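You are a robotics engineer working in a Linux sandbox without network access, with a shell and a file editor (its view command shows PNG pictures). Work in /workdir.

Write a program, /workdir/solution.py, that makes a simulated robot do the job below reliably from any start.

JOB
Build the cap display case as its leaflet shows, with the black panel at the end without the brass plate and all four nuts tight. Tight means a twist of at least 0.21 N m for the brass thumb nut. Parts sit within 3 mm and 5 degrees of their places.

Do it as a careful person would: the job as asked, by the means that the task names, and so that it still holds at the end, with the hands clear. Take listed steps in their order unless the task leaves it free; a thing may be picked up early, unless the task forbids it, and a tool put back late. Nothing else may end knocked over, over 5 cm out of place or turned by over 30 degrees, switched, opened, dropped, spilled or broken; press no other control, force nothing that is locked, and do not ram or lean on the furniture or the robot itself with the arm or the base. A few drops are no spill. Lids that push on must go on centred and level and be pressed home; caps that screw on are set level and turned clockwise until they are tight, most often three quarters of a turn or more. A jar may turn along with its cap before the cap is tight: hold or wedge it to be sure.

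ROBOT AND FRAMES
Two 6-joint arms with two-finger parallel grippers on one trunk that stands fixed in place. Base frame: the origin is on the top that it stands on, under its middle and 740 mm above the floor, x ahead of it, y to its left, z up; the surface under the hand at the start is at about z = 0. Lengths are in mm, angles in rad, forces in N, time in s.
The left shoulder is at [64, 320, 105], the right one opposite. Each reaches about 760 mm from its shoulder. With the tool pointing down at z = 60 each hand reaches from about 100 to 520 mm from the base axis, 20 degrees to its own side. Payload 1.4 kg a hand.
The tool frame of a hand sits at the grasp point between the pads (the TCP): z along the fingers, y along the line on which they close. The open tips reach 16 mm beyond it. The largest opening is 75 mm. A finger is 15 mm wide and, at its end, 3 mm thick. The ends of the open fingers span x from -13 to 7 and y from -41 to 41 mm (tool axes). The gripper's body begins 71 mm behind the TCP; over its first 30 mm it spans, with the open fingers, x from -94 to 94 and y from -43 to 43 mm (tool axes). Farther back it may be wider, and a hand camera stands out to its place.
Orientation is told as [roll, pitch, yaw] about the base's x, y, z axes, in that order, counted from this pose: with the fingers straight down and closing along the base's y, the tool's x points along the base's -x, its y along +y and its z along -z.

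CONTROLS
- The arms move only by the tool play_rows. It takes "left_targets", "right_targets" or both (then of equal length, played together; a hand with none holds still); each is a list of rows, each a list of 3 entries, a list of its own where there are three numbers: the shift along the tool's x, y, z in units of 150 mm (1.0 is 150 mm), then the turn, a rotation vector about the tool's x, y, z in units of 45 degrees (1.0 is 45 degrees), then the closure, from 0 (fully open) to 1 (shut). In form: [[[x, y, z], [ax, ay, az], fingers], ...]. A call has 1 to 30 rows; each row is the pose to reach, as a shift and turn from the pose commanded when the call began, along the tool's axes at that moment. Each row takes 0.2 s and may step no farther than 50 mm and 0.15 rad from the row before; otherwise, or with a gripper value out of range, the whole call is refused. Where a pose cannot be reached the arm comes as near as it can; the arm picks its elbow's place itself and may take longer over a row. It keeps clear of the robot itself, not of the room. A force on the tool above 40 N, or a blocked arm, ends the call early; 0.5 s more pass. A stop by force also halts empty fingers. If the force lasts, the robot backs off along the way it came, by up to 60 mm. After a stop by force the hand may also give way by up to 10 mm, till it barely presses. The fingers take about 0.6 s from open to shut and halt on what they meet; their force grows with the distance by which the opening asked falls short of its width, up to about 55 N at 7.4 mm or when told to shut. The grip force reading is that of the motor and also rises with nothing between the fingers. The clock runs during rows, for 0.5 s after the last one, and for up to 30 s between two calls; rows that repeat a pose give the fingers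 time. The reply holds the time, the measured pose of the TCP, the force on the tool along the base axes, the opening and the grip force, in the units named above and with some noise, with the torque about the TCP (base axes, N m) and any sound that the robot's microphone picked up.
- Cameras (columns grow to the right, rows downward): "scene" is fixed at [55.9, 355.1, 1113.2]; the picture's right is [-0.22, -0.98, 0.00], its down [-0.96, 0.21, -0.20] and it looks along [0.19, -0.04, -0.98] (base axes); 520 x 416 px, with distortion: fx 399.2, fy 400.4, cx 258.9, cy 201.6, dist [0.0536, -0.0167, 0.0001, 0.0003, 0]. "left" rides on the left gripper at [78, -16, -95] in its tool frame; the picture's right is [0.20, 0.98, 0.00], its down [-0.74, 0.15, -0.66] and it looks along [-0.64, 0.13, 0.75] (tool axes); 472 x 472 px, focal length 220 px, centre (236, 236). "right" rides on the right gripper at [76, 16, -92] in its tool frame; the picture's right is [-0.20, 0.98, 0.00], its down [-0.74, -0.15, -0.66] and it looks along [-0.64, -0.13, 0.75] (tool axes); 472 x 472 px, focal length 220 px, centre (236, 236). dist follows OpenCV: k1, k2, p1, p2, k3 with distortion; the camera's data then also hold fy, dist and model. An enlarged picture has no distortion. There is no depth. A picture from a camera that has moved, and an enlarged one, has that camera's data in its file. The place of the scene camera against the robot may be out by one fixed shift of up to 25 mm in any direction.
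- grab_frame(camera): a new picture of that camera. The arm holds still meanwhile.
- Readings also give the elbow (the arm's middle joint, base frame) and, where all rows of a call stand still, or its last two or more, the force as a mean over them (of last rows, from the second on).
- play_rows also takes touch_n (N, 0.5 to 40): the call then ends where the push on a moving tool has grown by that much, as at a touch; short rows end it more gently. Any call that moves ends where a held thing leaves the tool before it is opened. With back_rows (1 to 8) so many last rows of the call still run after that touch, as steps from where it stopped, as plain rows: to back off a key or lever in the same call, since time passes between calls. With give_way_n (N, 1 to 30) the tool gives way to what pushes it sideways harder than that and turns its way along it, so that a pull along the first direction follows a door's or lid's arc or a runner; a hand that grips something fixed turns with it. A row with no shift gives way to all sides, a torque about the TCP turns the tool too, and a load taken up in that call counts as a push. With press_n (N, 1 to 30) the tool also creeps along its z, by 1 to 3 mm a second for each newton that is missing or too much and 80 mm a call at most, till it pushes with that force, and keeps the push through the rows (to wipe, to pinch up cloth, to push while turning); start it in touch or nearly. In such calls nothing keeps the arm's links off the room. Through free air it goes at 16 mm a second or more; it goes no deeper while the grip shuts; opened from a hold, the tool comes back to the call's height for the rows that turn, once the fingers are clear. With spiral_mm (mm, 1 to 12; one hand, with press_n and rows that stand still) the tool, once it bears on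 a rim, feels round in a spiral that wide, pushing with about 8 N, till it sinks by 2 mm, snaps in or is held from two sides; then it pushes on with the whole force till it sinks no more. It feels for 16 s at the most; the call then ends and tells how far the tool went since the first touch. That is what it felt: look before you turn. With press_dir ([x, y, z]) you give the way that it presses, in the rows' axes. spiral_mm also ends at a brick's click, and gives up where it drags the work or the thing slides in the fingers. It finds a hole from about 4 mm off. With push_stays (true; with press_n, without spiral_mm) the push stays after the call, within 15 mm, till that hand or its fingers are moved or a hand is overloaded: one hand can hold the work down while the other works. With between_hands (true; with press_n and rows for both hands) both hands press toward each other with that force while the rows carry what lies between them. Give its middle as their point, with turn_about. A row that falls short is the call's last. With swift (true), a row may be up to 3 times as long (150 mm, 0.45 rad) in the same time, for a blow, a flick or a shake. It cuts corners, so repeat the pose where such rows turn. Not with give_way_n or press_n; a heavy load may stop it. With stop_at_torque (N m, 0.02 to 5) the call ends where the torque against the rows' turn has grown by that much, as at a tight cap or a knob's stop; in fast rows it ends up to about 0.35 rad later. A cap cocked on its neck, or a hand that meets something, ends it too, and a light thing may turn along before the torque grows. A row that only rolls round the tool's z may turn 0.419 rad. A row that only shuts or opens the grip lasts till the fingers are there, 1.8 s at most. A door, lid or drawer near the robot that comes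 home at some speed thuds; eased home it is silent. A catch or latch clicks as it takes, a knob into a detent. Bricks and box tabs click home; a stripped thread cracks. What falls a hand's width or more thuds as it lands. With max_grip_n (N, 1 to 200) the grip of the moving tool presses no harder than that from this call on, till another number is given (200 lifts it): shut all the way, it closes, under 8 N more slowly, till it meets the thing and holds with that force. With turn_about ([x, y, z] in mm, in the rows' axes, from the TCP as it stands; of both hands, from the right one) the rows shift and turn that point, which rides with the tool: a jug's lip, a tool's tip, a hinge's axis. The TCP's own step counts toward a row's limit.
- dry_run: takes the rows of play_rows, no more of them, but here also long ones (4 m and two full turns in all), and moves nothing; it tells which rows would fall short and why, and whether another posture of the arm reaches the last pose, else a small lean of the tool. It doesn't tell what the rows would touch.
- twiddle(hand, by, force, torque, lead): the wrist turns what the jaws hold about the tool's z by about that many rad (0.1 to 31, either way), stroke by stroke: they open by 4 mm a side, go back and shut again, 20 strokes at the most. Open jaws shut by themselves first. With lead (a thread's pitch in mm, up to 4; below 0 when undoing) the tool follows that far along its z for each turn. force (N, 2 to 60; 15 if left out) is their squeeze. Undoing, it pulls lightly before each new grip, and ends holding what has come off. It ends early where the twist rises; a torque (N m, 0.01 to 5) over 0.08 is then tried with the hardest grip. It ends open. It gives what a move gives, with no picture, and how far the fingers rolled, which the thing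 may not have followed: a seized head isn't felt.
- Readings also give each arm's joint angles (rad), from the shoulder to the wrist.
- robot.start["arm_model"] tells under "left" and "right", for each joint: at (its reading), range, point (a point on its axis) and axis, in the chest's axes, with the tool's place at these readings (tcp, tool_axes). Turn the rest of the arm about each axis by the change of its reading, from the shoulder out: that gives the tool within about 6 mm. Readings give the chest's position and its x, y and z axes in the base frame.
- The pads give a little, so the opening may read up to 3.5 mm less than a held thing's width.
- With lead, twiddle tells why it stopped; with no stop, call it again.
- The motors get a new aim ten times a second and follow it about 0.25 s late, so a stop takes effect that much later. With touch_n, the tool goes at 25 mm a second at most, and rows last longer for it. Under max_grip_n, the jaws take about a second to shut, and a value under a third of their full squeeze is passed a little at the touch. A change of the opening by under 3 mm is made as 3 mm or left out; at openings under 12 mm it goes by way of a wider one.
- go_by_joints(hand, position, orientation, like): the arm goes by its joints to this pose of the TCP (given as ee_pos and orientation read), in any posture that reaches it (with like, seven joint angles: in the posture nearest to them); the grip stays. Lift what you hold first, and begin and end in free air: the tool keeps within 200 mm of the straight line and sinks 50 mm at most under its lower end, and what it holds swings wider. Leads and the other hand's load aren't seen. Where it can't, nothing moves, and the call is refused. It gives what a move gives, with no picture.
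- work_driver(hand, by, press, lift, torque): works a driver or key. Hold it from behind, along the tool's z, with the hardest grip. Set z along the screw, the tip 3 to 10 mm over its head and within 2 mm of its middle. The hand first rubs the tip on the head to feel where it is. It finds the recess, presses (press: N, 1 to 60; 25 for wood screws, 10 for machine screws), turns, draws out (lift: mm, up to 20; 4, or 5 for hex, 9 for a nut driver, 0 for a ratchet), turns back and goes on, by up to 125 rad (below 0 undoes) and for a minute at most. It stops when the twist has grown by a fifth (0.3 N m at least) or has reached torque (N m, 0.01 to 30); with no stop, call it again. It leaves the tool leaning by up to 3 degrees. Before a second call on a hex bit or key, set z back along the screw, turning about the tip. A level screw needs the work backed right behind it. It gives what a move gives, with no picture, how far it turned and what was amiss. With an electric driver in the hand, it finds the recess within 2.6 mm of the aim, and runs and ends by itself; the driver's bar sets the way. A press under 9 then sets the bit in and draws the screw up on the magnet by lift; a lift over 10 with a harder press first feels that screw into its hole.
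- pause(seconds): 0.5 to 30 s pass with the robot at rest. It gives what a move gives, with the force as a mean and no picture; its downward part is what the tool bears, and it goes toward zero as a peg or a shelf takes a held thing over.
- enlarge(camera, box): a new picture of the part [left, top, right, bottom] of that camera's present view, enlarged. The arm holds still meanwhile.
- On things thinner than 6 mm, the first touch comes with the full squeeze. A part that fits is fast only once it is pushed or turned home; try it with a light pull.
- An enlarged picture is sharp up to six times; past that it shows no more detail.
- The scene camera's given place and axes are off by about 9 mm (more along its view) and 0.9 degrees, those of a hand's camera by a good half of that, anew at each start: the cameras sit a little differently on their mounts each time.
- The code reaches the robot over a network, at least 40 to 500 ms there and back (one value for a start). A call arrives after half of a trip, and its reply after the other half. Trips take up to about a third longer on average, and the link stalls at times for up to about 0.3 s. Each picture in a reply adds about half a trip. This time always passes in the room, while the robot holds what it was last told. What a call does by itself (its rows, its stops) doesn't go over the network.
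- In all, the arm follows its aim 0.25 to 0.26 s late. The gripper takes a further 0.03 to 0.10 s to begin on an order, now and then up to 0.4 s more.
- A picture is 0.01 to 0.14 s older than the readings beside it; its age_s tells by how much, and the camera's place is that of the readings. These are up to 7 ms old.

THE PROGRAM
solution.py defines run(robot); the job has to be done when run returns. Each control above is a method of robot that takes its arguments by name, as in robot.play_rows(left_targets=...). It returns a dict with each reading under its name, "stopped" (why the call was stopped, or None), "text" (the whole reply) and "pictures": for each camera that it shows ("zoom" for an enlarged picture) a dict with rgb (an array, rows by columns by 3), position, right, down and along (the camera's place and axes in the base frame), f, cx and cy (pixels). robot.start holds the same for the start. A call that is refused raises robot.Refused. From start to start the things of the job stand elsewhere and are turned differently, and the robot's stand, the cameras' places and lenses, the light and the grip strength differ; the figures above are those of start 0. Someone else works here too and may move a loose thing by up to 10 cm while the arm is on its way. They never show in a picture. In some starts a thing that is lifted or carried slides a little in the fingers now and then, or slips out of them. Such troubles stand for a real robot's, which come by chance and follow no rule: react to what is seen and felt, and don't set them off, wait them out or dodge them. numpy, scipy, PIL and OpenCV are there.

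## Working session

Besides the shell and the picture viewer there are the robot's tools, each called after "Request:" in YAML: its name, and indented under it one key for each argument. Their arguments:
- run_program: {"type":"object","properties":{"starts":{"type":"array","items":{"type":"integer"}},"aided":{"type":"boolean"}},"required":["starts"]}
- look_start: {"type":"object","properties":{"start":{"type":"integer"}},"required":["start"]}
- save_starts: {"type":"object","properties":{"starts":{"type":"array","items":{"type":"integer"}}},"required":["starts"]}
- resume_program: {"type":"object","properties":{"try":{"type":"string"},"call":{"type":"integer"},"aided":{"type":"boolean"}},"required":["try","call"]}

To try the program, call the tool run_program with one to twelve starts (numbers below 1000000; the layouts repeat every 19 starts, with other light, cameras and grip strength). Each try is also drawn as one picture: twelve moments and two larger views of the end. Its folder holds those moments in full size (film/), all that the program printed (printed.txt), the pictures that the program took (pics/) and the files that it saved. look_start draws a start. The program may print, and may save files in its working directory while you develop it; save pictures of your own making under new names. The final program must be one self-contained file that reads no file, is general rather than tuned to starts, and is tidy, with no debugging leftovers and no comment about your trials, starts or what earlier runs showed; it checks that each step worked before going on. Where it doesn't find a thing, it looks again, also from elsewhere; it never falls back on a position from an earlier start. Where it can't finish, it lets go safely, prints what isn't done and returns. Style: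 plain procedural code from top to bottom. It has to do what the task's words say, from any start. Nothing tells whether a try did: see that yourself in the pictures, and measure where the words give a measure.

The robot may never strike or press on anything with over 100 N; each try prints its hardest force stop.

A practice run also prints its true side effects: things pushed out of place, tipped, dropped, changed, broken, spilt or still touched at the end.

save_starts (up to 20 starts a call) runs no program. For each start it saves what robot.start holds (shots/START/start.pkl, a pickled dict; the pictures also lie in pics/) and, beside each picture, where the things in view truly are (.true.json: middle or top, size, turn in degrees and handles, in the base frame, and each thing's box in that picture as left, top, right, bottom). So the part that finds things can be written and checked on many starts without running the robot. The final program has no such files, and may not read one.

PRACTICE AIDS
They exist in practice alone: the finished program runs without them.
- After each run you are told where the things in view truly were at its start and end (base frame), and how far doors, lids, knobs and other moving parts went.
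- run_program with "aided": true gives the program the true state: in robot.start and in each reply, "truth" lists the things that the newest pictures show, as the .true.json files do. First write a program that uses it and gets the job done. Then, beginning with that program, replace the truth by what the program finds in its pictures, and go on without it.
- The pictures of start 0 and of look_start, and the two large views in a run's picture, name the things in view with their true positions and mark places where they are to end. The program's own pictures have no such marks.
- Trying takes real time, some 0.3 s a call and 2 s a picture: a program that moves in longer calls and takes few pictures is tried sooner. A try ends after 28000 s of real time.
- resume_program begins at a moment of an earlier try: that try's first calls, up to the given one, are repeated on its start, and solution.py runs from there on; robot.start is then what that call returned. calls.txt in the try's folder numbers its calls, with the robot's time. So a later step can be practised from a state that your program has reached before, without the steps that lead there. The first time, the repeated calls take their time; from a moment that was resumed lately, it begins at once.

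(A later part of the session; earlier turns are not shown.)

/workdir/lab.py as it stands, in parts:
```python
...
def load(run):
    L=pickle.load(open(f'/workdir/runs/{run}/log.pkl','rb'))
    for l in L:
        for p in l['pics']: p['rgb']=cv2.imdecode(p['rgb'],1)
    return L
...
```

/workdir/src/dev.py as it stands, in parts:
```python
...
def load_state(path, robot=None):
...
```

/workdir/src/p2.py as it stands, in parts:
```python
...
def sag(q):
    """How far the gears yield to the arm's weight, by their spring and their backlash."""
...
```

```bash
cd /workdir; grep -E "settle|MISS|AGAIN" runs/030_start28/out.txt | cut -c1-260 | sed -n 1,32p
```

```text
[1212] settle 0 [[-0.78  1.6   0.91]] aim [ 614. -602. 2435.  500. -402. -507.] off [ 5.4  -4.53  0.24 -0.55  3.04  4.93] bias [-5.84  2.09  3.86 -5.63  2.53  0.72] [-0.1  0.7  0.6] [ 0.    0.   -0.01]
[1213] settle 1 [[-0.9   1.05 -0.36]] aim [ 614. -602. 2435.  500. -402. -507.] off [ 4.65 -4.39  4.49 -3.11  1.73  3.24] bias [-10.16   5.72   3.66  -5.19   0.09  -3.23] [0.6 0.  0.3] [-0.01  0.04  0.02]
[1214] settle 2 [[-0.21  0.41 -0.18]] aim [ 614. -602. 2435.  500. -402. -507.] off [ 0.2  -5.58  5.81 -6.58  3.59  5.82] bias [-10.16   5.72   3.66  -5.19   0.09  -3.23] [-0.8  0.   1. ] [-0.01  0.    0.02]
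[1221] settle 0 [[ 0.21 -2.52 -5.75]] aim [ -184.   468.   747.  1480.  -765. -1060.] off [-6.62  8.31  8.77 -2.32  1.84 -1.76] bias [  1.59  -0.06   0.09  19.32 -10.06  -4.43] [2.2 0.3 0.8] [-0.01 -0.07  0.  ]
[1222] settle 1 [[-2.73 -1.51 -0.62]] aim [ -184.   468.   747.  1480.  -765. -1060.] off [-5.55 -7.04 11.65 -0.54  2.26  1.54] bias [  6.89  -6.71  -6.92  21.17 -11.53  -3.03] [ 2.2 -0.1  0.5] [-0.03 -0.01  0.  ]
[1223] settle 2 [[-1.76  0.14  1.11]] aim [ -184.   468.   747.  1480.  -765. -1060.] off [ -1.26 -11.04  12.08  -4.77   2.39   1.1 ] bias [  6.89  -6.71  -6.92  21.17 -11.53  -3.03] [-1.3 -0.3 -2.6] [ 0.02 -0.04 -0.01]
[1234] settle 0 [[-1.2   0.73  1.21]] aim [ -187.   429.   855.  1409.  -763. -1071.] off [ 0.63 -0.56 -5.95  8.84  1.5  -0.67] bias [  5.44  -7.96  -9.03   5.77 -11.13  -1.6 ] [ 2.  -0.2  0.6] [ 0.01  0.05 -0.02]
[1244] settle 0 [[ 9.03 -1.13 10.06]] aim [ -221.   497.   717.  1494.  -701. -1056.] off [  7.85  -9.12  -6.57 -22.89 -10.57  -5.5 ] bias [  5.44  -7.96  -9.03   5.77 -11.13  -1.6 ] [-2.7  0.2 -2.3] [-0.05 -0.1  -0.02]
[1245] settle 1 [[ 9.   -1.85  5.73]] aim [ -221.   497.   717.  1494.  -701. -1056.] off [  3.59   0.45  -9.01 -21.81  -5.74  -3.51] bias [-0.84 -0.66 -3.77 24.08 -2.67  2.79] [-0.3 -0.3 -0.2] [-0.02 -0.11 -0.01]
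[1246] settle 2 [[ 0.11 -2.65 -2.01]] aim [ -221.   497.   717.  1494.  -701. -1056.] off [ -2.33   0.39  12.23 -12.63  -4.87   9.3 ] bias [-3.71 -0.66 -3.77 41.53  1.92  5.6 ] [3.2 0.2 3.2] [-0.14 -0.07  0.04]
[1247] settle 3 [[ 1.24 -0.53 -3.47]] aim [ -221.   497.   717.  1494.  -701. -1056.] off [ -3.23  -5.3   22.19 -19.51   5.22   8.01] bias [-3.71 -0.66 -6.35 51.63  5.81  5.6 ] [-1.1  0.3 -2.8] [-0.09 -0.17  0.01]
[1248] settle 4 [[ 2.04 -0.44 -2.57]] aim [ -221.   497.   717.  1494.  -701. -1056.] off [ -3.23  -3.27  15.33 -17.41   6.22   8.12] bias [ -3.71   2.9  -24.1   67.24   5.81   2.75] [-1.1 -0.5 -2.9] [-0.09 -0.11  0.  ]
[1249] settle 5 [[ 6.56 -1.59  5.35]] aim [ -221.   497.   717.  1494.  -701. -1056.] off [ -3.23  -6.32  -4.32 -19.7    5.18  -0.81] bias [ -3.71   5.51 -36.36  81.17   5.81  -3.74] [-2.7 -0.2 -3.5] [-0.07 -0.14  0.02]
[1249] MISS 5 [[ 6.56 -1.59  5.35]]
[1249] AGAIN something is in the way
[1252] settle 0 [[ 2.96  2.77 -5.52]] aim [ -187.   470.   743.  1481.  -765. -1070.] off [ 8.81  8.5   9.92 -4.13 -3.42 -4.83] bias [-0.7  -4.43  1.22 31.92 -8.77  2.51] [ 2.  -0.4  0.9] [-0.01 -0.06 -0.03]
[1253] settle 1 [[ 1.71  2.27 -3.24]] aim [ -187.   470.   743.  1481.  -765. -1070.] off [ 7.5   4.89  6.48 -1.06 -4.44 -4.4 ] bias [ -7.75 -11.23  -6.71  35.23  -6.03   6.37] [-0.5  0.1 -2.3] [-0.02 -0.11 -0.03]
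[1254] settle 2 [[-1.41  0.86  3.88]] aim [ -187.   470.   743.  1481.  -765. -1070.] off [  2.79 -11.63   4.46  -2.53  -3.86  -1.07] bias [ -7.75 -15.14  -6.71  35.23  -6.03   6.37] [ 2.4 -1.   0.8] [-0.01 -0.08  0.03]
[1265] settle 0 [[-3.03 -1.19  0.67]] aim [ -191.   431.   848.  1414.  -760. -1069.] off [ -5.13   3.65 -12.53  17.97   2.99   4.26] bias [-4.87 -9.54 -8.67 11.16 -3.44  3.9 ] [3.  0.4 0.2] [0.01 0.   0.  ]
[1266] settle 1 [[-2.06 -1.41 -0.22]] aim [ -191.   431.   848.  1414.  -760. -1069.] off [-5.13 -3.68  4.72  1.22  2.7   3.23] bias [ -0.77 -12.46   1.35  -3.21  -5.84   0.49] [ 0.5  0.  -0.7] [ 0.01 -0.01  0.01]
[1267] settle 2 [[-0.91 -0.97  2.6 ]] aim [ -191.   431.   848.  1414.  -760. -1069.] off [-3.29 -3.4  -5.39  1.52  1.94  2.06] bias [ -0.77 -12.46   1.35  -4.18  -5.84   0.49] [3.  0.2 1.7] [ 0.01  0.02 -0.03]
[1277] settle 0 [[ 0.93 -0.74  3.86]] aim [ -221.   497.   717.  1495.  -698. -1057.] off [  1.28 -21.08  25.89 -22.45  -3.37   8.  ] bias [ -0.77 -12.46   1.35  -4.18  -5.84   0.49] [-0.6  0.3 -1.2] [-0.04 -0.04  0.02]
[1278] settle 1 [[11.1  -2.56  5.41]] aim [ -221.   497.   717.  1495.  -698. -1057.] off [ -0.44   5.67 -17.53 -24.79   0.95   3.05] bias [ -1.79   4.41 -19.36  13.78  -3.14  -5.91] [ 0.8 -0.8  0.5] [-0.03 -0.07  0.  ]
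[1279] settle 2 [[ 7.26 -1.99 -0.9 ]] aim [ -221.   497.   717.  1495.  -698. -1057.] off [ -0.82   4.02   5.53 -26.57   0.43   3.72] bias [ -1.79   4.41 -19.36  33.61  -3.14  -5.91] [-0.7 -0.3 -1.4] [-0.01 -0.12  0.  ]
[1280] settle 3 [[ 4.06 -1.95 -1.76]] aim [ -221.   497.   717.  1495.  -698. -1057.] off [ -2.03   0.99  10.97 -21.06  -0.12   2.66] bias [ -1.79   4.41 -19.36  54.86  -3.14  -5.91] [-0.2 -0.6 -1.8] [-0.06 -0.12 -0.01]
[1281] settle 4 [[ 2.36 -2.16 -1.14]] aim [ -221.   497.   717.  1495.  -698. -1057.] off [ -2.03  -1.29  12.07 -17.26  -2.37   1.23] bias [ -1.79   4.41 -19.36  71.71  -3.14  -5.91] [0.9 0.2 0.9] [-0.06 -0.13 -0.03]
[1282] settle 5 [[ 3.39 -1.45 -0.07]] aim [ -221.   497.   717.  1495.  -698. -1057.] off [ -2.03  -5.9   14.8  -21.72   1.26   3.28] bias [ -1.79   4.41 -28.19  85.51  -2.26  -5.91] [ 2.3 -0.3  0.4] [-0.01 -0.1   0.  ]
[1283] settle 6 [[10.04 -3.4  10.92]] aim [ -221.   497.   717.  1495.  -698. -1057.] off [ -2.03  -1.13 -26.77 -17.49  -1.14  -9.11] bias [ -1.79   4.41 -40.03 102.89  -2.26  -6.05] [-1.1 -0.8 -3.3] [-0.07 -0.17 -0.03]
[1283] MISS 6 [[10.04 -3.4  10.92]]
[1283] AGAIN something is in the way
[1286] settle 0 [[ 0.92 -0.43  2.09]] aim [ -187.   470.   743.  1482.  -762. -1071.] off [-0.86  0.95 -8.9  -1.15  0.81  0.24] bias [ 0.51  4.59 -5.95 23.32 -7.32 -0.33] [ 0.5 -1.1 -0.4] [ 0.02 -0.04  0.04]
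[1297] settle 0 [[-2.92  0.5   0.08]] aim [ -188.   436.   842.  1418.  -761. -1070.] off [ 0.27  2.27 -7.21 18.24 -1.08  0.28] bias [ 0.34 -6.55 -9.4  10.29 -7.73 -1.05] [1.8 0.2 0.7] [0.03 0.05 0.  ]
```

```bash
cd /workdir && awk '/STEP 7/{p=1} /STEP 8/{p=0} /STEP 11/{p=1} p{print}' runs/029_start33/out.txt | grep -v "case_" | cut -c1-200 | head -120; cat runs/029_start33/printed.txt
```

```text
[1228] STEP 7 post 2
[1228] grasp post 0.07 tilt 48 [  0.   0. -32.]
[1235] hover post [238.4 607.4 139.7] d [-0.  -0.1 -0.1] [ 4.5 -1.   0.5] yaw -41.7 lean [-0.4 -0.6] agree 0.55 
[1241] gripped 0.0 [-0.15  0.19  0.04  1.78  0.75  0.92]
[1241] WIDTH 0.0
[1241] TROUBLE the post is not in the fingers
[1259] locate plinth [302.6  98.3   0.8] d [-0.1 -0.   0.1] [-0.2  0.1  0.8] yaw 11.6 lean [-0.   0.1] agree 0.67 
[1269] locate post [238.9 606.4 140.3] d [0.1 0.2 6.1] [ 1.1 -0.4  0.6] yaw -35.6 lean [-0.3 -0.8] agree 0.50 
[1279] locate post [317.5 605.8 140.8] d [ 0.5 -0.1  1.3] [-1.3 -1.5  1.8] yaw -13.6 lean [ 0.1 -0.5] agree 0.82 
[1289] locate post [304.  543.4 138.6] d [0.  0.2 0.4] [ 1.3 -1.2 -0.1] yaw -13.8 lean [ 0.2 -0.2] agree 0.77 
[1290] grasp post 0.06 tilt 48 [  0.   0. -32.]
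[1296] hover post [240.4 606.7 140.4] d [-0.  -0.   1.4] [1.  1.1 0.1] yaw -34.1 lean [-0.3 -0.7] agree 0.56 
[1303] gripped 0.0 [-0.1   0.16  0.13  1.72 -0.55  0.76]
[1303] WIDTH 0.0
[1303] TROUBLE the post is not in the fingers
[1321] locate plinth [303.2  98.3   0.2] d [-0.  0.  0.] [ 0.6 -0.1  0.2] yaw 11.6 lean [0. 0.] agree 0.75 
[1330] locate post [241.7 607.6 140.1] d [-0.6  0.3  4.7] [ 0.6  1.4 -0.4] yaw -29.4 lean [ 0.3 -0.4] agree 0.43 
[1340] locate post [318.3 605.6 140.1] d [-0.2  0.3  0. ] [ 0.8 -0.  -0.7] yaw -13.6 lean [ 0.4 -0.4] agree 0.73 
[1350] locate post [303.5 543.4 139.6] d [ 0.3 -0.  -0.1] [-0.5 -0.1  1. ] yaw -13.9 lean [ 0.1 -0.5] agree 0.88 
[1360] locate post [240.  606.2 141.8] d [0.2 0.5 1.8] [ 0.  -0.6  1.8] yaw -32.4 lean [ 0.3 -0.5] agree 0.45 
[1370] locate post [239.6 605.5 129.8] d [ 0.4 -0.   3.4] [ 0.  -1.4  1.8] yaw -30.7 lean [-0.2 -0.4] agree 0.45 
[1380] locate post [240.1 606.9 154. ] d [ 0.1  0.1 -0.9] [-0.3  0.   2. ] yaw -35.0 lean [ 0.1 -0.2] agree 0.46 
[1397] locate post [197.4 588.8 140.2] d [-0.6  0.2 -1.2] [0.6 0.6 0.2] yaw -72.9 lean [0.6 0. ] agree 0.39 
[1406] locate post [153.8 589.9 140.2] d [-0.1  0.   1.7] [-0.4  0.7  0.2] yaw -10.0 lean [0.  0.1] agree 0.32 
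[1416] locate post [220.5 600.2 139.7] d [ 0.4  0.1 -1.8] [ 1.   1.  -0.3] yaw -58.4 lean [-0.3 -0.3] agree 0.49 
[1417] grasp post 0.07 tilt 48 [  0.   0. -32.]
[1423] hover post [222.4 600.3 139.6] d [0.  0.  2.4] [ 0.9  1.7 -0.1] yaw -56.1 lean [-0.3 -0.4] agree 0.54 
[1428] gripped 0.0 [-0.04  0.4  -0.02  2.25  1.08  1.35]
[1428] WIDTH 0.0
[1428] TROUBLE the post is not in the fingers
[1447] locate plinth [302.4  98.2   0.4] d [-0.2  0.   0.2] [-0.8  0.1  0.4] yaw 11.8 lean [-0.   0.2] agree 0.63 
[1458] locate post [318.2 605.3 140.3] d [-0.1 -0.6 -0.5] [ 0.  -0.3  0.2] yaw -14.0 lean [-0.1 -0.1] agree 0.92 
[1468] locate post [302.3 543.3 141.2] d [-0.6 -0.3 -1.5] [-1.2 -0.4  1.6] yaw -15.4 lean [-0.   0.2] agree 0.81 
[1478] locate post [221.4 600.5 138.8] d [ 0.7 -0.2  3.7] [-0.7 -0.8 -0.8] yaw -52.3 lean [-1.  -0.6] agree 0.45 
[1487] locate post [222.5 602.3 138.5] d [-0.4 -0.3 -1. ] [-1.6  1.2 -1.5] yaw -57.1 lean [0.2 0.5] agree 0.41 
[1497] locate post [222.3 600.3 128.4] d [ 0.3 -0.  -2.4] [-0.  -0.1  0.4] yaw -58.5 lean [-0.3 -0.1] agree 0.39 
[1507] locate post [222.5 600.3 152.6] d [-0.1 -0.1 -3.7] [ 0.  -0.   0.6] yaw -59.8 lean [-0.   0.1] agree 0.39 
[1524] locate post [196.2 588.5 140.5] d [-0.   0.3  3. ] [ 0.6 -0.2  0.5] yaw -68.1 lean [ 0.1 -0.3] agree 0.41 
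[1533] locate post [171.2 586.3 140.8] d [-0.1 -0.2  1.2] [0.3 0.  0.8] yaw -92.3 lean [0.1 0.2] agree 0.31 
[1543] locate post [219.5 599.  139.6] d [ 0.2  0.3 -4.1] [ 1.5 -0.1 -0.4] yaw -60.2 lean [-0.  -0.4] agree 0.38 
[1553] locate post [255.  621.8 140. ] d [ 0.1 -0.   3.1] [-1.2 -0.2  0. ] yaw -15.5 lean [-0.  -0.1] agree 0.77 
[1554] grasp post 0.07 tilt 39 [  0.   0. -32.]
[1559] hover post [301.7 543.8 140.6] d [ 0.2 -0.   1.1] [-0.6  0.3 -0.5] yaw -14.3 lean [-0.1 -0. ] agree 0.90 
[1562] gripped 21.8 [-0.15  0.08 -0.49 -0.06  0.29  0.08]
[1563] lifted [ 0.21  0.12 -1.37] [ 1.2  0.5 -1.9] 21.8
[1575] held post [137.5 165.8 310.2] d [0.2 0.1 1.3] [ 0.2 -2.1 -1. ] yaw -76.8 lean [-0.7  0.1] agree 0.83 
[1583] held post [139.9 163.4 294.3] d [-0.1  0.6 -1.3] [ 1.1 -0.5 -0.6] yaw -79.8 lean [-0.3 -0.1] agree 0.90 
[1586] lower 144.8 [[0.2, -0.5, 144.8]] [-0.5 -0.1 -0.7] 21.8
[1587] lower 131.8 [[-0.2, -1.0, 131.8]] [1.8 1.3 0.5] 21.8
[1587] lower 131.8 [[-0.3, -0.8, 131.8]] [1.8 1.3 0.5] 21.8
[1588] lower 108.7 [[-0.3, -0.2, 108.7]] [ 0.4  0.9 -0.2] 21.8
[1589] lower 86.9 [[0.1, 0.2, 86.9]] [ 0.3 -0.6 -0.1] 21.8
[1590] lower 70.0 [[0.1, -0.7, 70.0]] [ 1.1  0.4 -0.3] 21.8
[1596] held post [138.5 168.9 212.6] d [-0.1 -2.1 -0.6] [-5.5 -0.3 -1.3] yaw -79.0 lean [-0.2  2. ] agree 0.89 
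[1596] half way 0.5
[1599] lower 68.2 [[0.7, -2.9, 68.2]] [ 0.5  1.3 -2.4] 21.8
[1600] lower 48.6 [[-0.1, 0.4, 48.6]] [-1.1  3.2  3.6] 21.8
[1601] lower 27.5 [[-0.4, 1.4, 27.5]] [0.4 1.6 1.6] 21.8
[1602] lower 7.3 [[-0.5, 2.0, 7.3]] [-0.1  0.7  3.7] 21.8
[1603] lower 1.2 [[-0.9, 1.8, 1.2]] [0.4 0.4 0.5] 21.8
[1603] DOWN
[1608] confirm post [140.  164.1 143. ] d [-0.  -0.1  0.1] [ 0.3  0.4 -1. ] yaw -78.1 lean [-0.   0.1] agree 0.81 
[1608] CHECKPOINT 8 real 1496 s
[1799] STEP 11 the black panel
[1799] grasp black panel 0.09 tilt 44 [  0.   0. -26.]
[1806] hover black panel [344.8 407.2 127.4] d [-0.5 -0.   0.1] [-0.7  2.1  0. ] yaw -0.1 lean [-0.1 -1.9] agree 0.38 
[1806] TROUBLE the black panel is no longer in its place
[1822] locate plinth [302.2  97.1   0.2] d [-0.2  0.  -0.3] [-0.4 -1.1  0.2] yaw 11.5 lean [-0.   0.2] agree 0.82 
[1834] locate long panel [345.6 442.8 127.8] d [ 0.1 -0.1 -0.1] [ 1.  -0.9  0.9] yaw -0.3 lean [-0.1 -2.4] agree 0.86 
[1846] locate long panel [346.2 481.1 126.9] d [-0.2  0.   0.3] [ 0.4  0.6 -0.3] yaw -0.4 lean [-0.  -2.4] agree 0.80 
[1859] locate black panel [344.9 413.2 127.4] d [-3.9 -0.1  0.5] [-0.6  8.  -0.3] yaw 0.2 lean [-0.2  1.4] agree 0.57 
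[1872] locate black panel [345.3 406.4 124.6] d [ 4.7 -0.  -0.6] [-0.1  1.3 -2.4] yaw -0.9 lean [-0.1 -4.7] agree 0.48 
[1884] locate black panel [344.2 409.9 145.2] d [ 0.1 -0.2 -0.1] [-1.3  4.8  2.2] yaw -0.4 lean [-0.2 -0.1] agree 0.73 
[1885] grasp black panel 0.09 tilt 44 [  0.   0. -26.]
[1891] hover black panel [344.1 406.8 145.1] d [0.6 0.  0.1] [ 0.  -3.1 -0. ] yaw -0.3 lean [-0.2 -0.7] agree 0.43 
[1894] gripped 2.2 [-0.56 -0.09  0.28  0.16  0.08  1.16]
[1895] lifted [-0.09 -0.05 -2.71] [ 0.1  0.  -1.6] 2.2
[1909] held black panel [445.7 125.7 260.6] d [-0.1  0.3  0.2] [  0.6  -0.6 -17.6] yaw -78.3 lean [ 0.7 -0.3] agree 0.90 
[1915] MISS 4 [[ 8.33 -1.73  2.51]]
[1915] AGAIN something is in the way
[1921] MISS 4 [[ 9.08 -1.85  3.67]]
[1921] AGAIN something is in the way
[1927] MISS 4 [[ 9.64 -2.24  4.64]]
[1927] AGAIN something is in the way
[1933] MISS 4 [[ 7.91 -1.66  4.06]]
[1933] AGAIN something is in the way
[1933] TROUBLE something is in the way
[1934] NOTE left hand out of reach, approached as far as the arm can row 2 (row 2: joint 4 at its end (1 is at the shoulder); short by 13.0 mm and 0.017 rad)
[1935] CLEAR a pose is out of reach
[1943] lower 53.8 [[-0.5, -0.1, 53.8]] [ 0.8  0.2 -2.1] 2.2
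[1944] lower 31.4 [[1.3, -0.3, 31.4]] [ 0.6  0.7 -0.5] 2.2
[1945] lower 10.0 [[1.8, 0.6, 10.0]] [ 0.3  0.9 -0.1] 2.2
[1946] lower 0.5 [[1.5, 0.6, 0.5]] [-0.2  0.2  0.5] 2.2
[1965] locate plinth [302.3  97.5   0.3] d [-0.2  0.   0. ] [0.2 0.4 0.3] yaw 11.5 lean [0.  0.2] agree 0.77 
[1978] locate long panel [345.3 444.  124.8] d [0.1 0.3 0.2] [-0.4  1.1 -3. ] yaw -0.1 lean [ 0.2 -2.6] agree 0.85 
[1990] locate long panel [345.8 480.4 127.3] d [ 0.7 -0.1 -0.1] [-0.4 -0.7  0.5] yaw -0.6 lean [-0.1 -3.1] agree 0.79 
[2002] locate black panel [344.7 407.2 146.7] d [0.5 0.1 0.5] [0.6 0.5 1.6] yaw 0.3 lean [-0.1 -1.2] agree 0.52 
[2002] bright 0.97
[2014] locate black panel [345.1 407.3 127.1] d [1.6 0.  0.5] [0.9 0.5 0.1] yaw 0.2 lean [ 0.  -1.6] agree 0.88 
[2015] grasp black panel 0.09 tilt 44 [  0.   0. -26.]
[2021] hover black panel [344.2 407.  127. ] d [ 0.  -0.  -0.3] [-0.9 -0.3 -0. ] yaw -0.1 lean [ 0.  -1.6] agree 0.91 
[2024] gripped 2.2 [ 0.53  0.12  0.1   1.32 -0.04  1.56]
[2025] lifted [ 1.21  0.31 -2.3 ] [ 0.9 -0.3 -1.7] 2.2
[2039] held black panel [444.  125.  277.2] d [-0.5 -0.1  0.1] [ 0.4 -0.5 -3.4] yaw -78.4 lean [ 0.5 -0.2] agree 0.89 
[2051] held black panel [445.1 124.6 267.9] d [ 0.1 -0.1  0. ] [ 0.3 -0.6 -0.6] yaw -78.9 lean [-0.3 -0.3] agree 0.89 
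[2060] MISS 8 [[ 9.22 -2.34  1.38]]
[2060] AGAIN something is in the way
[2073] held black panel [447.2 129.8 276.5] d [ 0.1 -0.2  0.1] [-1.8  0.7 -0.8] yaw -78.3 lean [-0.1  0.4] agree 0.90 
[2086] held black panel [444.  125.4 270.2] d [ 0.1 -0.  -0.1] [ 0.6 -0.9 -0.7] yaw -78.8 lean [-0.2  0.1] agree 0.89 
[2092] MISS 5 [[ 8.08 -2.85  6.21]]
[2092] AGAIN something is in the way
[2106] held black panel [444.9 130.3 277.9] d [-0.  -0.1  0.1] [-1.9  0.9 -0.7] yaw -78.2 lean [0.3 0.1] agree 0.88 
[2119] held black panel [443.9 125.4 270.6] d [ 0.1 -0.1  0. ] [-0.1 -0.3 -0.6] yaw -78.6 lean [-0.1  0.3] agree 0.89 
[2126] MISS 6 [[ 9.95 -2.94  5.54]]
[2126] AGAIN something is in the way
[2139] held black panel [446.2 129.5 277.4] d [ 0.1 -0.1  0.1] [-1.   0.3 -0.9] yaw -78.2 lean [-0.1 -0.1] agree 0.89 
[2150] held black panel [446.2 126.9 270.4] d [ 0.1 -0.  -0. ] [-0.2 -0.  -0.8] yaw -78.4 lean [ 0. -0.] agree 0.89 
[2155] MISS 4 [[ 7.42 -2.72  4.32]]
[2155] AGAIN something is in the way
[2155] TROUBLE something is in the way
Not done: the black panel, long panel 1, long panel 2, the lid, finding the closed case, nut 1, nut 2, nut 3, nut 4; the black panel is not to be seen.
calls 2995 real 2757
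```

```bash
cd /workdir && cat > tmp/o4.py <<'E'
from t4 import *
for f in sorted(glob.glob('/workdir/runs/029_*/state1.pkl'))+sorted(glob.glob('/workdir/runs/027_*/state1.pkl')):
    job=load_state(f)[0]
    print(f[14:25],(job['left']['fault'][6:12]*1000).round(),(job['right']['fault'][6:12]*1000).round())
p=pickle.load(open('/workdir/shots/0/start.pkl','rb'))['arm_model']['left']
for j in p['joints'] if 'joints' in p else p: print(j)
print(sag(np.array([-.221,.497,.717,1.48,-.7,-1.05])))
E
cd tmp && python3 o4.py
```

```text
029_start19 [ 0. 11. -9. 20.  7. 36.] [  0.  -4.  -0. -55.  -2.  -4.]
029_start20 [  0.   0.  -7. -38. -39.  -6.] [ -0.  10.  -1. -13. -24.  19.]
029_start21 [  0.   0.   4.   7.  -1. -32.] [  0.   5.  -4.  23. -14.  54.]
029_start23 [  0.  -8.  16. -85.   1. -29.] [ -0.   7.  -2. -39. -29.  -9.]
029_start24 [  0.   4.  -4. -17. -16.   9.] [  0.   7.  -5. -29.  21. -32.]
029_start26 [  0.   3.   6. -58.  33.  -5.] [  0.  10.  -2.  47. -79.  39.]
029_start28 [-0. 12.  7. 48. -4. 28.] [  0.   7.   3.  57.   2. -16.]
029_start29 [  0.   8.   0. -63.  26.   4.] [  0.   8.  -6. -58.  -1. -26.]
029_start33 [ -0.  -6.   7.  32. -20.  11.] [  0.  10.  -1. -55.  13.  27.]
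029_start35 [ -0.  12.  -5.  10. -14.  35.] [ -0.  -5.  11.  49. -18. -28.]
029_start36 [ -0.   3.   6.  24. -37.  15.] [  0.   7.   1.  54. -41.  18.]
027_start1/ [  0.  -1.  -1. -42. -39. -17.] [ -0.   9.  -3. -12. -23.  24.]
027_start10 [ -0.   5.   2. -64.  28.  12.] [  0.   8.  -5. -57.  -1. -20.]
027_start11 [ 0. -2.  0. 25. 23. 26.] [  0.   4. -10.  34.   9. -30.]
027_start12 [ -0.   6.  -3. -18.  -7. -41.] [  0.   7.   2.   8. -49. -26.]
027_start3/ [ -0.  -3.  -3. -22.  -1.  -2.] [-0. 11.  4. 67. 18. 39.]
027_start5/ [  0.   4.  -9. -13. -15.  12.] [ -0.   7.  -7. -26.  21. -36.]
027_start6/ [ -0.   3.   0. -17. -32.  17.] [ -0.   8.  -8.  24. -50. -48.]
027_start7/ [ -0.   2.  11. -63.  35.   2.] [  0.   8.   3.  45. -82.  35.]
027_start8/ [ -0.   5.   7.  47. -29.  13.] [  0.   3.  -2.  30. -11.  13.]
027_start9/ [ 0. 11.  8. 49. -7. 27.] [  0.  10.  -6.  61.   3. -23.]
at
range
point
axis
slides
tcp
tool_axes
[0.   0.01 0.01 0.   0.   0.  ]
```

```bash
cd /workdir && cat > tmp/o5.py <<'E'
from t4 import *
for d in sorted(glob.glob('/workdir/runs/029_*'))+sorted(glob.glob('/workdir/runs/027_*')):
    if not glob.glob(d+'/state1.pkl'): continue
    job=load_state(d+'/state1.pkl')[0]
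    qs=[]
    for f in glob.glob(d+'/k*_held_*')+glob.glob(d+'/k*_hover_*'):
        s=pickle.load(open(f,'rb'))['shots'][0]; qs.append(s['q'])
    if not qs: continue
    qs=np.array(qs); o=np.argsort(-qs[:,3])[:5]
    print(d[14:25],round(job['left']['fault'][9]*1000),(qs[o,3]*1000).round(),(qs[o,2]*1000).round())
p=pickle.load(open('/workdir/shots/0/start.pkl','rb'))['arm_model']['left']
print(p['range'],p['at'])
E
cd tmp && python3 o5.py; grep -h "out of reach" ../runs/02[79]*/out.txt | cut -c1-200 | sed 's/.*(row/(row/' | sort | uniq -c | sort -rn | head -30
```

```text
029_start19 20 [1508. 1483. 1473. 1429. 1418.] [1672.  792.  838. 1811.  899.]
029_start20 -38 [1174. 1174. 1172. 1167. 1165.] [2513. 2511. 1153. 2515. 1362.]
029_start21 7 [1505. 1488. 1486. 1463. 1441.] [1703.  799.  827. 1765. 1164.]
029_start23 -85 [1533. 1487. 1485. 1424. 1415.] [1782.  927.  881. 1954. 1448.]
029_start28 48 [1516. 1480. 1480. 1480. 1479.] [1653.  743.  752.  762.  734.]
029_start29 -63 [1520. 1515. 1499. 1486. 1484.] [1800. 1822. 1104.  871.  912.]
029_start33 32 [1509. 1489. 1486. 1481. 1479.] [1616.  770.  783.  780.  782.]
029_start35 10 [1519. 1499. 1492. 1490. 1471.] [1663.  823.  811.  817. 1837.]
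029_start36 24 [1511. 1483. 1482. 1463. 1427.] [1619.  794.  765. 1737. 1241.]
027_start1 -42 [1532. 1527. 1524. 1523. 1485.] [1743. 2284. 2293. 2326. 1735.]
027_start10 -64 [1538. 1534. 1529. 1527. 1453.] [ 794. 1729.  888. 1711. 1411.]
027_start11 25 [1458. 1438. 1434. 1412. 1382.] [1948. 1718. 1610. 1267.  925.]
027_start12 -18 [1497. 1496. 1468. 1422. 1419.] [1720. 1722. 1968.  927. 1003.]
027_start3 -22 [1495. 1470. 1425. 1402. 1367.] [1659. 1989. 1799.  960. 1463.]
027_start5 -13 [1497. 1467. 1466. 1431. 1372.] [1786. 2008. 1689.  939. 1042.]
027_start6 -17 [1523. 1502. 1465. 1410. 1402.] [1683. 1685. 1963.  950.  986.]
027_start7 -63 [1533. 1498. 1444. 1435. 1367.] [1323. 1608. 1821.  949. 1564.]
027_start8 47 [1422. 1415. 1338. 1246. 1240.] [1671. 1360. 1241. 1248. 1259.]
027_start9 49 [1495. 1456. 1186. 1181. 1165.] [1678. 1663.  694. 1440. 1611.]
[[-2.58309, 3.01942], [-1.53589, 2.05949], [0.0, 0.0], [0.03491, 3.05433], [-1.53589, 1.53589], [0.03491, 3.10669], [-2.05949, 2.05949]] [-1.36293, 0.27995, 0.0, 1.48929, 1.36153, 1.57813, -1.35717]
      2 (row 3: the arm would meet the robot's body; short by 6.0 mm and 0.017 rad)
      2 (row 3: the arm would meet the robot's body; short by 6.0 mm and 0.0 rad)
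      1 [556] TROUBLE a pose is out of reach
      1 [493] TROUBLE a pose is out of reach
      1 [378] TROUBLE a pose is out of reach
      1 [1935] CLEAR a pose is out of reach
      1 [1009] AGAIN a pose is out of reach
      1 (row 7: joint 4 at its end (1 is at the shoulder); short by 10.0 mm and 0.07 rad)
      1 (row 6: the arm would meet the robot's body; short by 4.0 mm and 0.0 rad)
      1 (row 5: joint 4 at its end (1 is at the shoulder); short by 6.0 mm and 0.0 rad)
      1 (row 5: joint 4 at its end (1 is at the shoulder); short by 4.0 mm and 0.017 rad)
      1 (row 5: joint 4 at its end (1 is at the shoulder); short by 4.0 mm and 0.0 rad)
      1 (row 4: the arm would meet the robot's body; short by 7.0 mm and 0.0 rad)
      1 (row 4: the arm would meet the robot's body; short by 4.0 mm and 0.0 rad)
      1 (row 4: joint 4 at its end (1 is at the shoulder); short by 5.0 mm and 0.052 rad)
      1 (row 4: joint 4 at its end (1 is at the shoulder); short by 12.0 mm and 0.017 rad)
      1 (row 3: the arm would meet the robot's body; short by 5.0 mm and 0.0 rad)
      1 (row 3: the arm would meet the robot's body; short by 4.0 mm and 0.0 rad)
      1 (row 3: joint 4, 6 at its end (1 is at the shoulder); short by 6.0 mm and 0.105 rad)
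      1 (row 3: joint 4, 6 at its end (1 is at the shoulder); short by 4.0 mm and 0.07 rad)
      1 (row 3: joint 4 at its end (1 is at the shoulder); short by 7.0 mm and 0.105 rad)
      1 (row 3: joint 4 at its end (1 is at the shoulder); short by 6.0 mm and 0.087 rad)
      1 (row 3: joint 4 at its end (1 is at the shoulder); short by 6.0 mm and 0.0 rad)
      1 (row 3: joint 4 at its end (1 is at the shoulder); short by 4.0 mm and 0.052 rad)
      1 (row 3: joint 4 at its end (1 is at the shoulder); short by 4.0 mm and 0.035 rad)
      1 (row 3: joint 4 at its end (1 is at the shoulder); short by 3.0 mm and 0.07 rad)
      1 (row 3: joint 4 at its end (1 is at the shoulder); short by 3.0 mm and 0.035 rad)
      1 (row 30: joint 2, 4 at its end (1 is at the shoulder); short by 8.0 mm and 0.017 rad)
      1 (row 2: the arm would meet the robot's body; short by 5.0 mm and 0.0 rad)
      1 (row 2: the arm would meet the other arm; short by 8.0 mm and 0.017 rad)
```

```bash
cd /workdir && awk '/STEP 14/{p=1} p{print}' runs/029_start19/out.txt | grep -v "^.[0-9]*. twist" | cut -c1-200 | head -70; cat runs/029_start19/printed.txt; awk '/STEP 2 /{p=1} /STEP 4/{p=0} p{print}' runs/029_start19/out.txt | cut -c1-200
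```

```text
[1247] STEP 14 the lid
[1249] grasp lid 0.27 tilt 30 [ 0.  0. 22.]
[1255] hover lid [ 350.  -159.2   -0.4] d [-0.  -0.  -0.2] [-0.6  0.7  0.7] yaw 7.9 lean [-0.  -0.1] agree 0.90 
[1262] gripped 27.0 [0.02 0.17 0.09 0.46 0.11 0.6 ]
[1263] lifted [-2.73 -0.59 -3.92] [ 0.6  0.4 -6.4] 27.0
[1272] case_right plinth [300.4  99.3   0.8] d [-0.1  0.   0. ] [-0.5  0.1  0.8] yaw 11.8 lean [-0.   0.1] agree 0.35 
[1278] case_left plinth [300.4  99.    0. ] d [ 0.  0. -0.] [-0.6 -0.2  0. ] yaw 11.8 lean [ 0. -0.] agree 0.68 
[1278] held lid [299.   99.4 186. ] d [-0.5 -0.1  0. ] [-0.8  0.2  0.2] yaw 11.9 lean [0.5 1. ] agree 0.81 
[1285] case_right plinth [300.1  99.4   0.5] d [-0.1  0.1  0.1] [-0.8  0.2  0.5] yaw 11.8 lean [0.  0.2] agree 0.33 
[1291] case_left plinth [300.4  99.    0. ] d [ 0.  0. -0.] [-0.6 -0.2  0. ] yaw 11.7 lean [ 0. -0.] agree 0.66 
[1291] held lid [300.1 100.3 164.9] d [-0.2  0.1  0. ] [ 1.   0.  -0.2] yaw 11.8 lean [0.5 0.5] agree 0.74 
[1296] lower 17.0 [[-0.8, -0.1, 16.4], [-0.2, 0.1, 16.5]] [ 0.5  1.3 -4.1] 27.0
[1297] lower 3.6 [[-0.3, 0.0, 3.6], [-0.1, 0.1, 3.0]] [ 2.2  3.7 -4.1] 27.0
[1297] lower 3.6 [[-0.5, -0.2, 3.6], [-0.3, -0.2, 3.0]] [ 2.2  3.7 -4.1] 27.0
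[1297] lower 3.6 [[-0.5, -0.2, 3.6], [-0.3, -0.2, 3.0]] [ 2.2  3.7 -4.1] 27.0
[1297] DOWN
[1305] case_right plinth [300.4  98.4   1.5] d [ 0.  -0.  -0.1] [-0.8 -0.8  1.5] yaw 11.7 lean [ 0. -0.] agree 0.38 
[1305] confirm lid [301.3  99.7 142.4] d [-0.  -0.   0.1] [ 0.5  0.3 -1.6] yaw 11.9 lean [-0.  0.] agree 0.93 
[1305] CHECKPOINT 15 real 1560 s
[1305] STEP 15 finding the closed case
[1319] locate plinth [299.5  99.2   0.5] d [ 0.1  0.  -0.1] [-1.4  0.2  0.5] yaw 11.7 lean [ 0.1 -0.1] agree 0.70 
[1319] CHECKPOINT 16 real 1576 s
[1319] STEP 16 nut 1
[1319] stroke [ 40.   -15.24  21.42 -88.58]
[1324] hover nut [366.8  65.  147.2] d [-0. -0. -0.] [-1.3 -0.4 -0. ] yaw -43.0 lean [-0.  0.] agree 0.94 
[1327] gripped 26.7 [ 0.21 -0.03  0.06  0.14 -0.41  1.2 ]
[1328] lifted [ 0.28 -1.26  0.44] [-1.9  0.3 -1.6] 26.7
[1335] case_left plinth [300.1  99.    0.4] d [-0.1  0.   0.1] [ 0.5 -0.3  0.4] yaw 11.8 lean [0.  0.1] agree 0.57 
[1335] held nut [460.6  32.3 188.7] d [ 0.1 -0.4 -0.1] [-0.9 -0.6  0.2] yaw -0.0 lean [ 0.1 -0.3] agree 0.77 
[1340] case_left plinth [300.   99.    0.4] d [-0.1  0.1  0.1] [ 0.5 -0.3  0.4] yaw 11.8 lean [0.  0.1] agree 0.56 
[1340] held nut [460.7  31.6 164.4] d [ 0.  -0.1 -0. ] [-0.8  0.2 -0.6] yaw -0.0 lean [ 0.2 -0.1] agree 0.84 
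[1343] lower 13.6 [[-0.0, 0.2, 13.6]] [ 0.8 -0.4  0.4] 26.7
[1344] lower 6.8 [[1.4, -0.1, 6.8]] [ 2.1 -3.   1.9] 26.7
[1347] captive 1.9576508652988056 [[ 1.58  0.84  6.9 ]
 [ 0.79 -0.92  6.6 ]
 [ 1.14  0.08  6.69]]
[1352] WIDTH 14.3
[1352] TROUBLE the nut is not in the fingers
[1353] NOTE heard thud
[1369] locate plinth [299.7  99.    0.4] d [0.1 0.1 0.1] [ 0.1 -0.2  0.4] yaw 11.8 lean [ 0.1 -0.1] agree 0.71 
[1381] locate nut [249.6  41.8 148.3] d [-0.  -0.  -2.1] [-0.7 -0.1  1. ] yaw 7.6 lean [-0.  0.] agree 0.85 
[1392] locate nut [229.2 134.4 147.7] d [-0.  0. -2.] [-1.8  1.1  0.5] yaw 9.8 lean [0. 0.] agree 0.90 
[1401] locate nut [462.1  32.5 145.9] d [-0.  -0.  -0.1] [-0.5 -0.4 -1.3] yaw 0.0 lean [-0.  0.] agree 0.42 
[1410] locate nut [346.4 158.6 148.1] d [ 0.   0.  -3.2] [-1.8  1.2  0.9] yaw 23.5 lean [0. 0.] agree 0.88 
[1419] locate nut [462.8  32.8   0.1] d [-0.  -0.  -0.1] [ 0.2 -0.2  0.1] yaw 0.0 lean [-0.  0.] agree 0.41 
[1429] locate nut [464.1  30.3 148.1] d [-0.  0.  0.] [ 1.5 -2.7  0.9] yaw 0.1 lean [0. 0.] agree 0.44 
[1440] locate nut [466.5  35.1  25.9] d [ 0.  -0.   3.5] [3.9 2.2 1.9] yaw 3.6 lean [-0. -0.] agree 0.44 
[1454] locate nut [395.6 141.1   1.6] d [-0.  -0.  -0.1] [-1.   0.2  1.6] yaw -0.0 lean [-0.  0.] agree 0.39 
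[1464] locate nut [346.   69.1   0.5] d [ 0.  0. -0.] [-0.6  0.2  0.5] yaw 0.1 lean [ 0. -0.] agree 0.23 
[1479] locate nut [386.8 144.3  26.7] d [ 0.   0.  -0.1] [-1.9 -0.6  2.7] yaw 0.0 lean [ 0. -0.] agree 0.33 
[1488] locate nut [341.7  73.   22. ] d [-0.  0. -0.] [ 1.1  0.1 -2. ] yaw 0.1 lean [0. 0.] agree 0.24 
[1505] locate nut [396.  138.8   1.6] d [-0.  0. -0.] [ 0.  -1.2  1.6] yaw -0.0 lean [0. 0.] agree 0.34 
[1515] locate nut [345.6  67.2  -0.4] d [-0. -0.  0.] [-0.4 -0.8 -0.4] yaw 0.0 lean [-0.  0.] agree 0.19 
[1525] locate nut [282.9   8.7   0.1] d [ 0.   0.  -1.4] [-1.1  2.7  0.1] yaw -1.4 lean [ 0. -0.] agree 0.33 
[1535] locate nut [ 289.9 -416.1   -0.9] d [-0. -0.  0.] [-0.1 -0.1 -0.9] yaw 0.0 lean [-0.  0.] agree 0.34 
[1544] locate nut [259.8 112.    0.2] d [ 0. -0.  0.] [-0.2 -0.   0.2] yaw 0.0 lean [-0. -0.] agree 0.23 
[1553] locate nut [ 310.6 -419.     3.8] d [-0.  -0.   0.2] [-3.4 -3.   3.8] yaw 0.2 lean [-0.  0.] agree 0.28 
[1563] locate nut [ 318.7 -440.2    3.7] d [-0.  0. -0.] [-1.3 -0.2  3.7] yaw -0.0 lean [0. 0.] agree 0.21 
[1572] locate nut [ 290.1 -437.8   -0.1] d [ 0. -0.  0.] [ 2.1  2.2 -0.1] yaw 0.0 lean [-0. -0.] agree 0.27 
[1572] HAND SEARCH nut 8 [332.62 592.62 -97.06 162.94   0.     0.  ]
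[1589] HAND SEARCH nut 8 [332.62 592.62 -97.06 162.94   0.   147.2 ]
[1606] HAND SEARCH nut 8 [332.62 592.62 -97.06 162.94   0.    24.  ]
[1622] HAND SEARCH nut 8 [  60  660 -440  140    0    0]
[1647] locate nut [ 289.5 -414.     2.7] d [-0.  0.  0.] [-2.5  0.   2.7] yaw 0.0 lean [0. 0.] agree 0.34 
[1657] locate nut [ 311.9 -416.4    1.1] d [ 0.  -0.   0.1] [-4.1 -0.4  1.1] yaw 0.1 lean [-0. -0.] agree 0.27 
[1666] locate nut [ 291.  -442.7    0.2] d [ 0. -0. -0.] [ 1.  -2.7  0.2] yaw -0.0 lean [-0. -0.] agree 0.21 
[1675] locate nut [ 325.  -441.1   -0.3] d [0. 0. 0.] [ 1.  -1.1 -0.3] yaw 0.0 lean [ 0. -0.] agree 0.21 
[1675] HAND SEARCH nut 14 [332.62 592.62 -97.06 162.94   0.     0.  ]
[1703] HAND SEARCH nut 14 [332.62 592.62 -97.06 162.94   0.   147.2 ]
[1731] HAND SEARCH nut 14 [332.62 592.62 -97.06 162.94   0.    24.  ]
Not done: nut 1, nut 2, nut 3, nut 4; the nut is not to be seen.
calls 2321 real 2475
[366] STEP 2 gathering the nuts
[366] grasp nut 0.30 tilt 0 [ 0.  0. 11.]
[371] hover nut [ 224.1 -262.9    0.2] d [ 0. -0.  0.] [-0.1 -0.9 -0. ] yaw -0.1 lean [0. 0.] agree 0.90 
[374] gripped 26.7 [ 0.05  0.22 -0.27  0.64 -0.48 -0.4 ]
[375] lifted [-0.36 -1.66  0.07] [ 0.4  0.  -1.1] 26.7
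[381] lower 7.9 [[-1.5, 1.0, 7.9]] [-0.1  1.5  0.5] 26.7
[382] lower 1.1 [[-1.3, 1.3, 1.1]] [0.  0.6 3.3] 26.7
[382] DOWN
[385] grasp nut 0.30 tilt 0 [ 0.  0. 11.]
[391] hover nut [ 338.9 -259.3    0.1] d [ 0. -0. -0.] [-0.6 -0.8 -0. ] yaw -0.0 lean [-0. -0.] agree 0.20 
[391] TROUBLE the nut is no longer in its place
[405] locate lid [338.3 -38.6  -0.2] d [-0.2 -0.1 -0.1] [ 0.  -0.4  0.6] yaw 0.9 lean [0.  0.2] agree 0.85 
[414] locate nut [279.1 -85.3   3.4] d [ 0.  -0.  -2.1] [0.  2.3 0.2] yaw -1.1 lean [0.  0.2] agree 0.89 
[423] locate nut [ 339.1 -257.9   -0.3] d [-0. -0. -0.] [-0.4  0.6 -0.5] yaw -0.0 lean [-0. -0.] agree 0.11 
[432] locate nut [ 433.3 -248.8    1.2] d [-0.  -0.   2.9] [-1.1 -1.2  1.4] yaw 3.0 lean [-0.  0.] agree 0.73 
[442] locate nut [ 562.6 -202.2   -0. ] d [-0.  0.  0.] [-1.3  0.1  0.3] yaw -0.0 lean [0. 0.] agree 0.75 
[451] locate nut [ 339.1 -258.7   -0.5] d [-0. -0. -0.] [-0.4 -0.2 -0.5] yaw -0.0 lean [-0.  0.] agree 0.10 
[460] locate nut [ 340.1 -262.8  150.3] d [-0. -0. -0.] [ 0.6 -4.3  3.1] yaw -0.0 lean [-0.  0.] agree 0.29 
[469] locate nut [ 339.7 -259.1   24.4] d [ 0.  0. -0.] [ 0.2 -0.6  0.4] yaw -0.0 lean [ 0. -0.] agree 0.11 
[481] locate nut [ 418.4 -198.5   -0.7] d [-0.  -0.   0.1] [ 0.9  0.  -0.7] yaw 0.0 lean [-0.  0.] agree 0.95 
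[481] grasp nut 0.29 tilt 10 [ 0.  0. 12.]
[486] hover nut [ 433.4 -247.7    1.2] d [-0. -0. -0.] [ 0.1  1.1 -0. ] yaw 3.0 lean [-0.  0.] agree 0.92 
[490] gripped 25.1 [ 0.17 -0.05  0.11  0.61 -0.77  0.41]
[491] lifted [-0.97 -0.4  -3.67] [-0.6 -1.2 -1.2] 25.1
[497] lower 7.4 [[-1.8, 0.5, 7.4]] [-0.7  0.3  1. ] 25.1
[498] lower 0.4 [[-1.8, 0.5, 0.4]] [-0.6  0.   4. ] 25.1
[498] DOWN
[501] grasp nut 0.27 tilt 25 [ 0.   0.  13.5]
[508] hover nut [ 563.9 -201.7    0.1] d [-0. -0.  0.] [1.2 0.5 0.2] yaw -0.0 lean [0. 0.] agree 0.83 
[515] gripped 25.4 [-0.03  0.04 -0.02 -0.   -0.73  1.61]
[516] lifted [-0.94  0.62 -8.96] [-0.1 -1.1 -1.3] 25.4
[521] lower 9.4 [[1.1, -0.5, 9.4]] [0.3 0.5 1.3] 25.4
[522] lower 0.4 [[1.0, -0.2, 0.4]] [0.  0.2 0.8] 25.4
[522] DOWN
[525] grasp nut 0.29 tilt 10 [ 0.  0. 12.]
[531] hover nut [ 417.9 -196.9   -0.7] d [-0. -0. -0.] [-0.5  1.6  0.1] yaw 0.0 lean [-0.  0.] agree 0.89 
[534] gripped 27.0 [ 0.01  0.02  0.03  0.3  -0.23 -0.3 ]
[535] lifted [-1.05 -0.23 -2.93] [ 2.1  0.8 -0.7] 27.0
[540] lower 6.9 [[-0.9, -0.3, 6.9]] [ 1.8  2.1 -1.4] 27.0
[541] lower 0.0 [[-0.2, 0.3, 0.0]] [1.6 2.2 0. ] 27.0
[541] DOWN
[544] CHECKPOINT 3 real 629 s
[544] STEP 3 sliding the lid aside
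[551] hover lid [338.7 -38.9  -0.3] d [ 0.  -0.  -0.1] [ 0.4 -0.3 -0.1] yaw 0.9 lean [0.  0.2] agree 0.89 
[556] gripped 27.0 [-0.03 -0.02  0.14 -0.04 -0.85  2.11]
[580] locate lid [ 350.7 -159.8   -1.1] d [ 0.1 -0.   0.1] [-1.8 -3.6 -1.1] yaw 8.1 lean [-0.  -0.1] agree 0.63 
[580] CHECKPOINT 4 real 667 s
```

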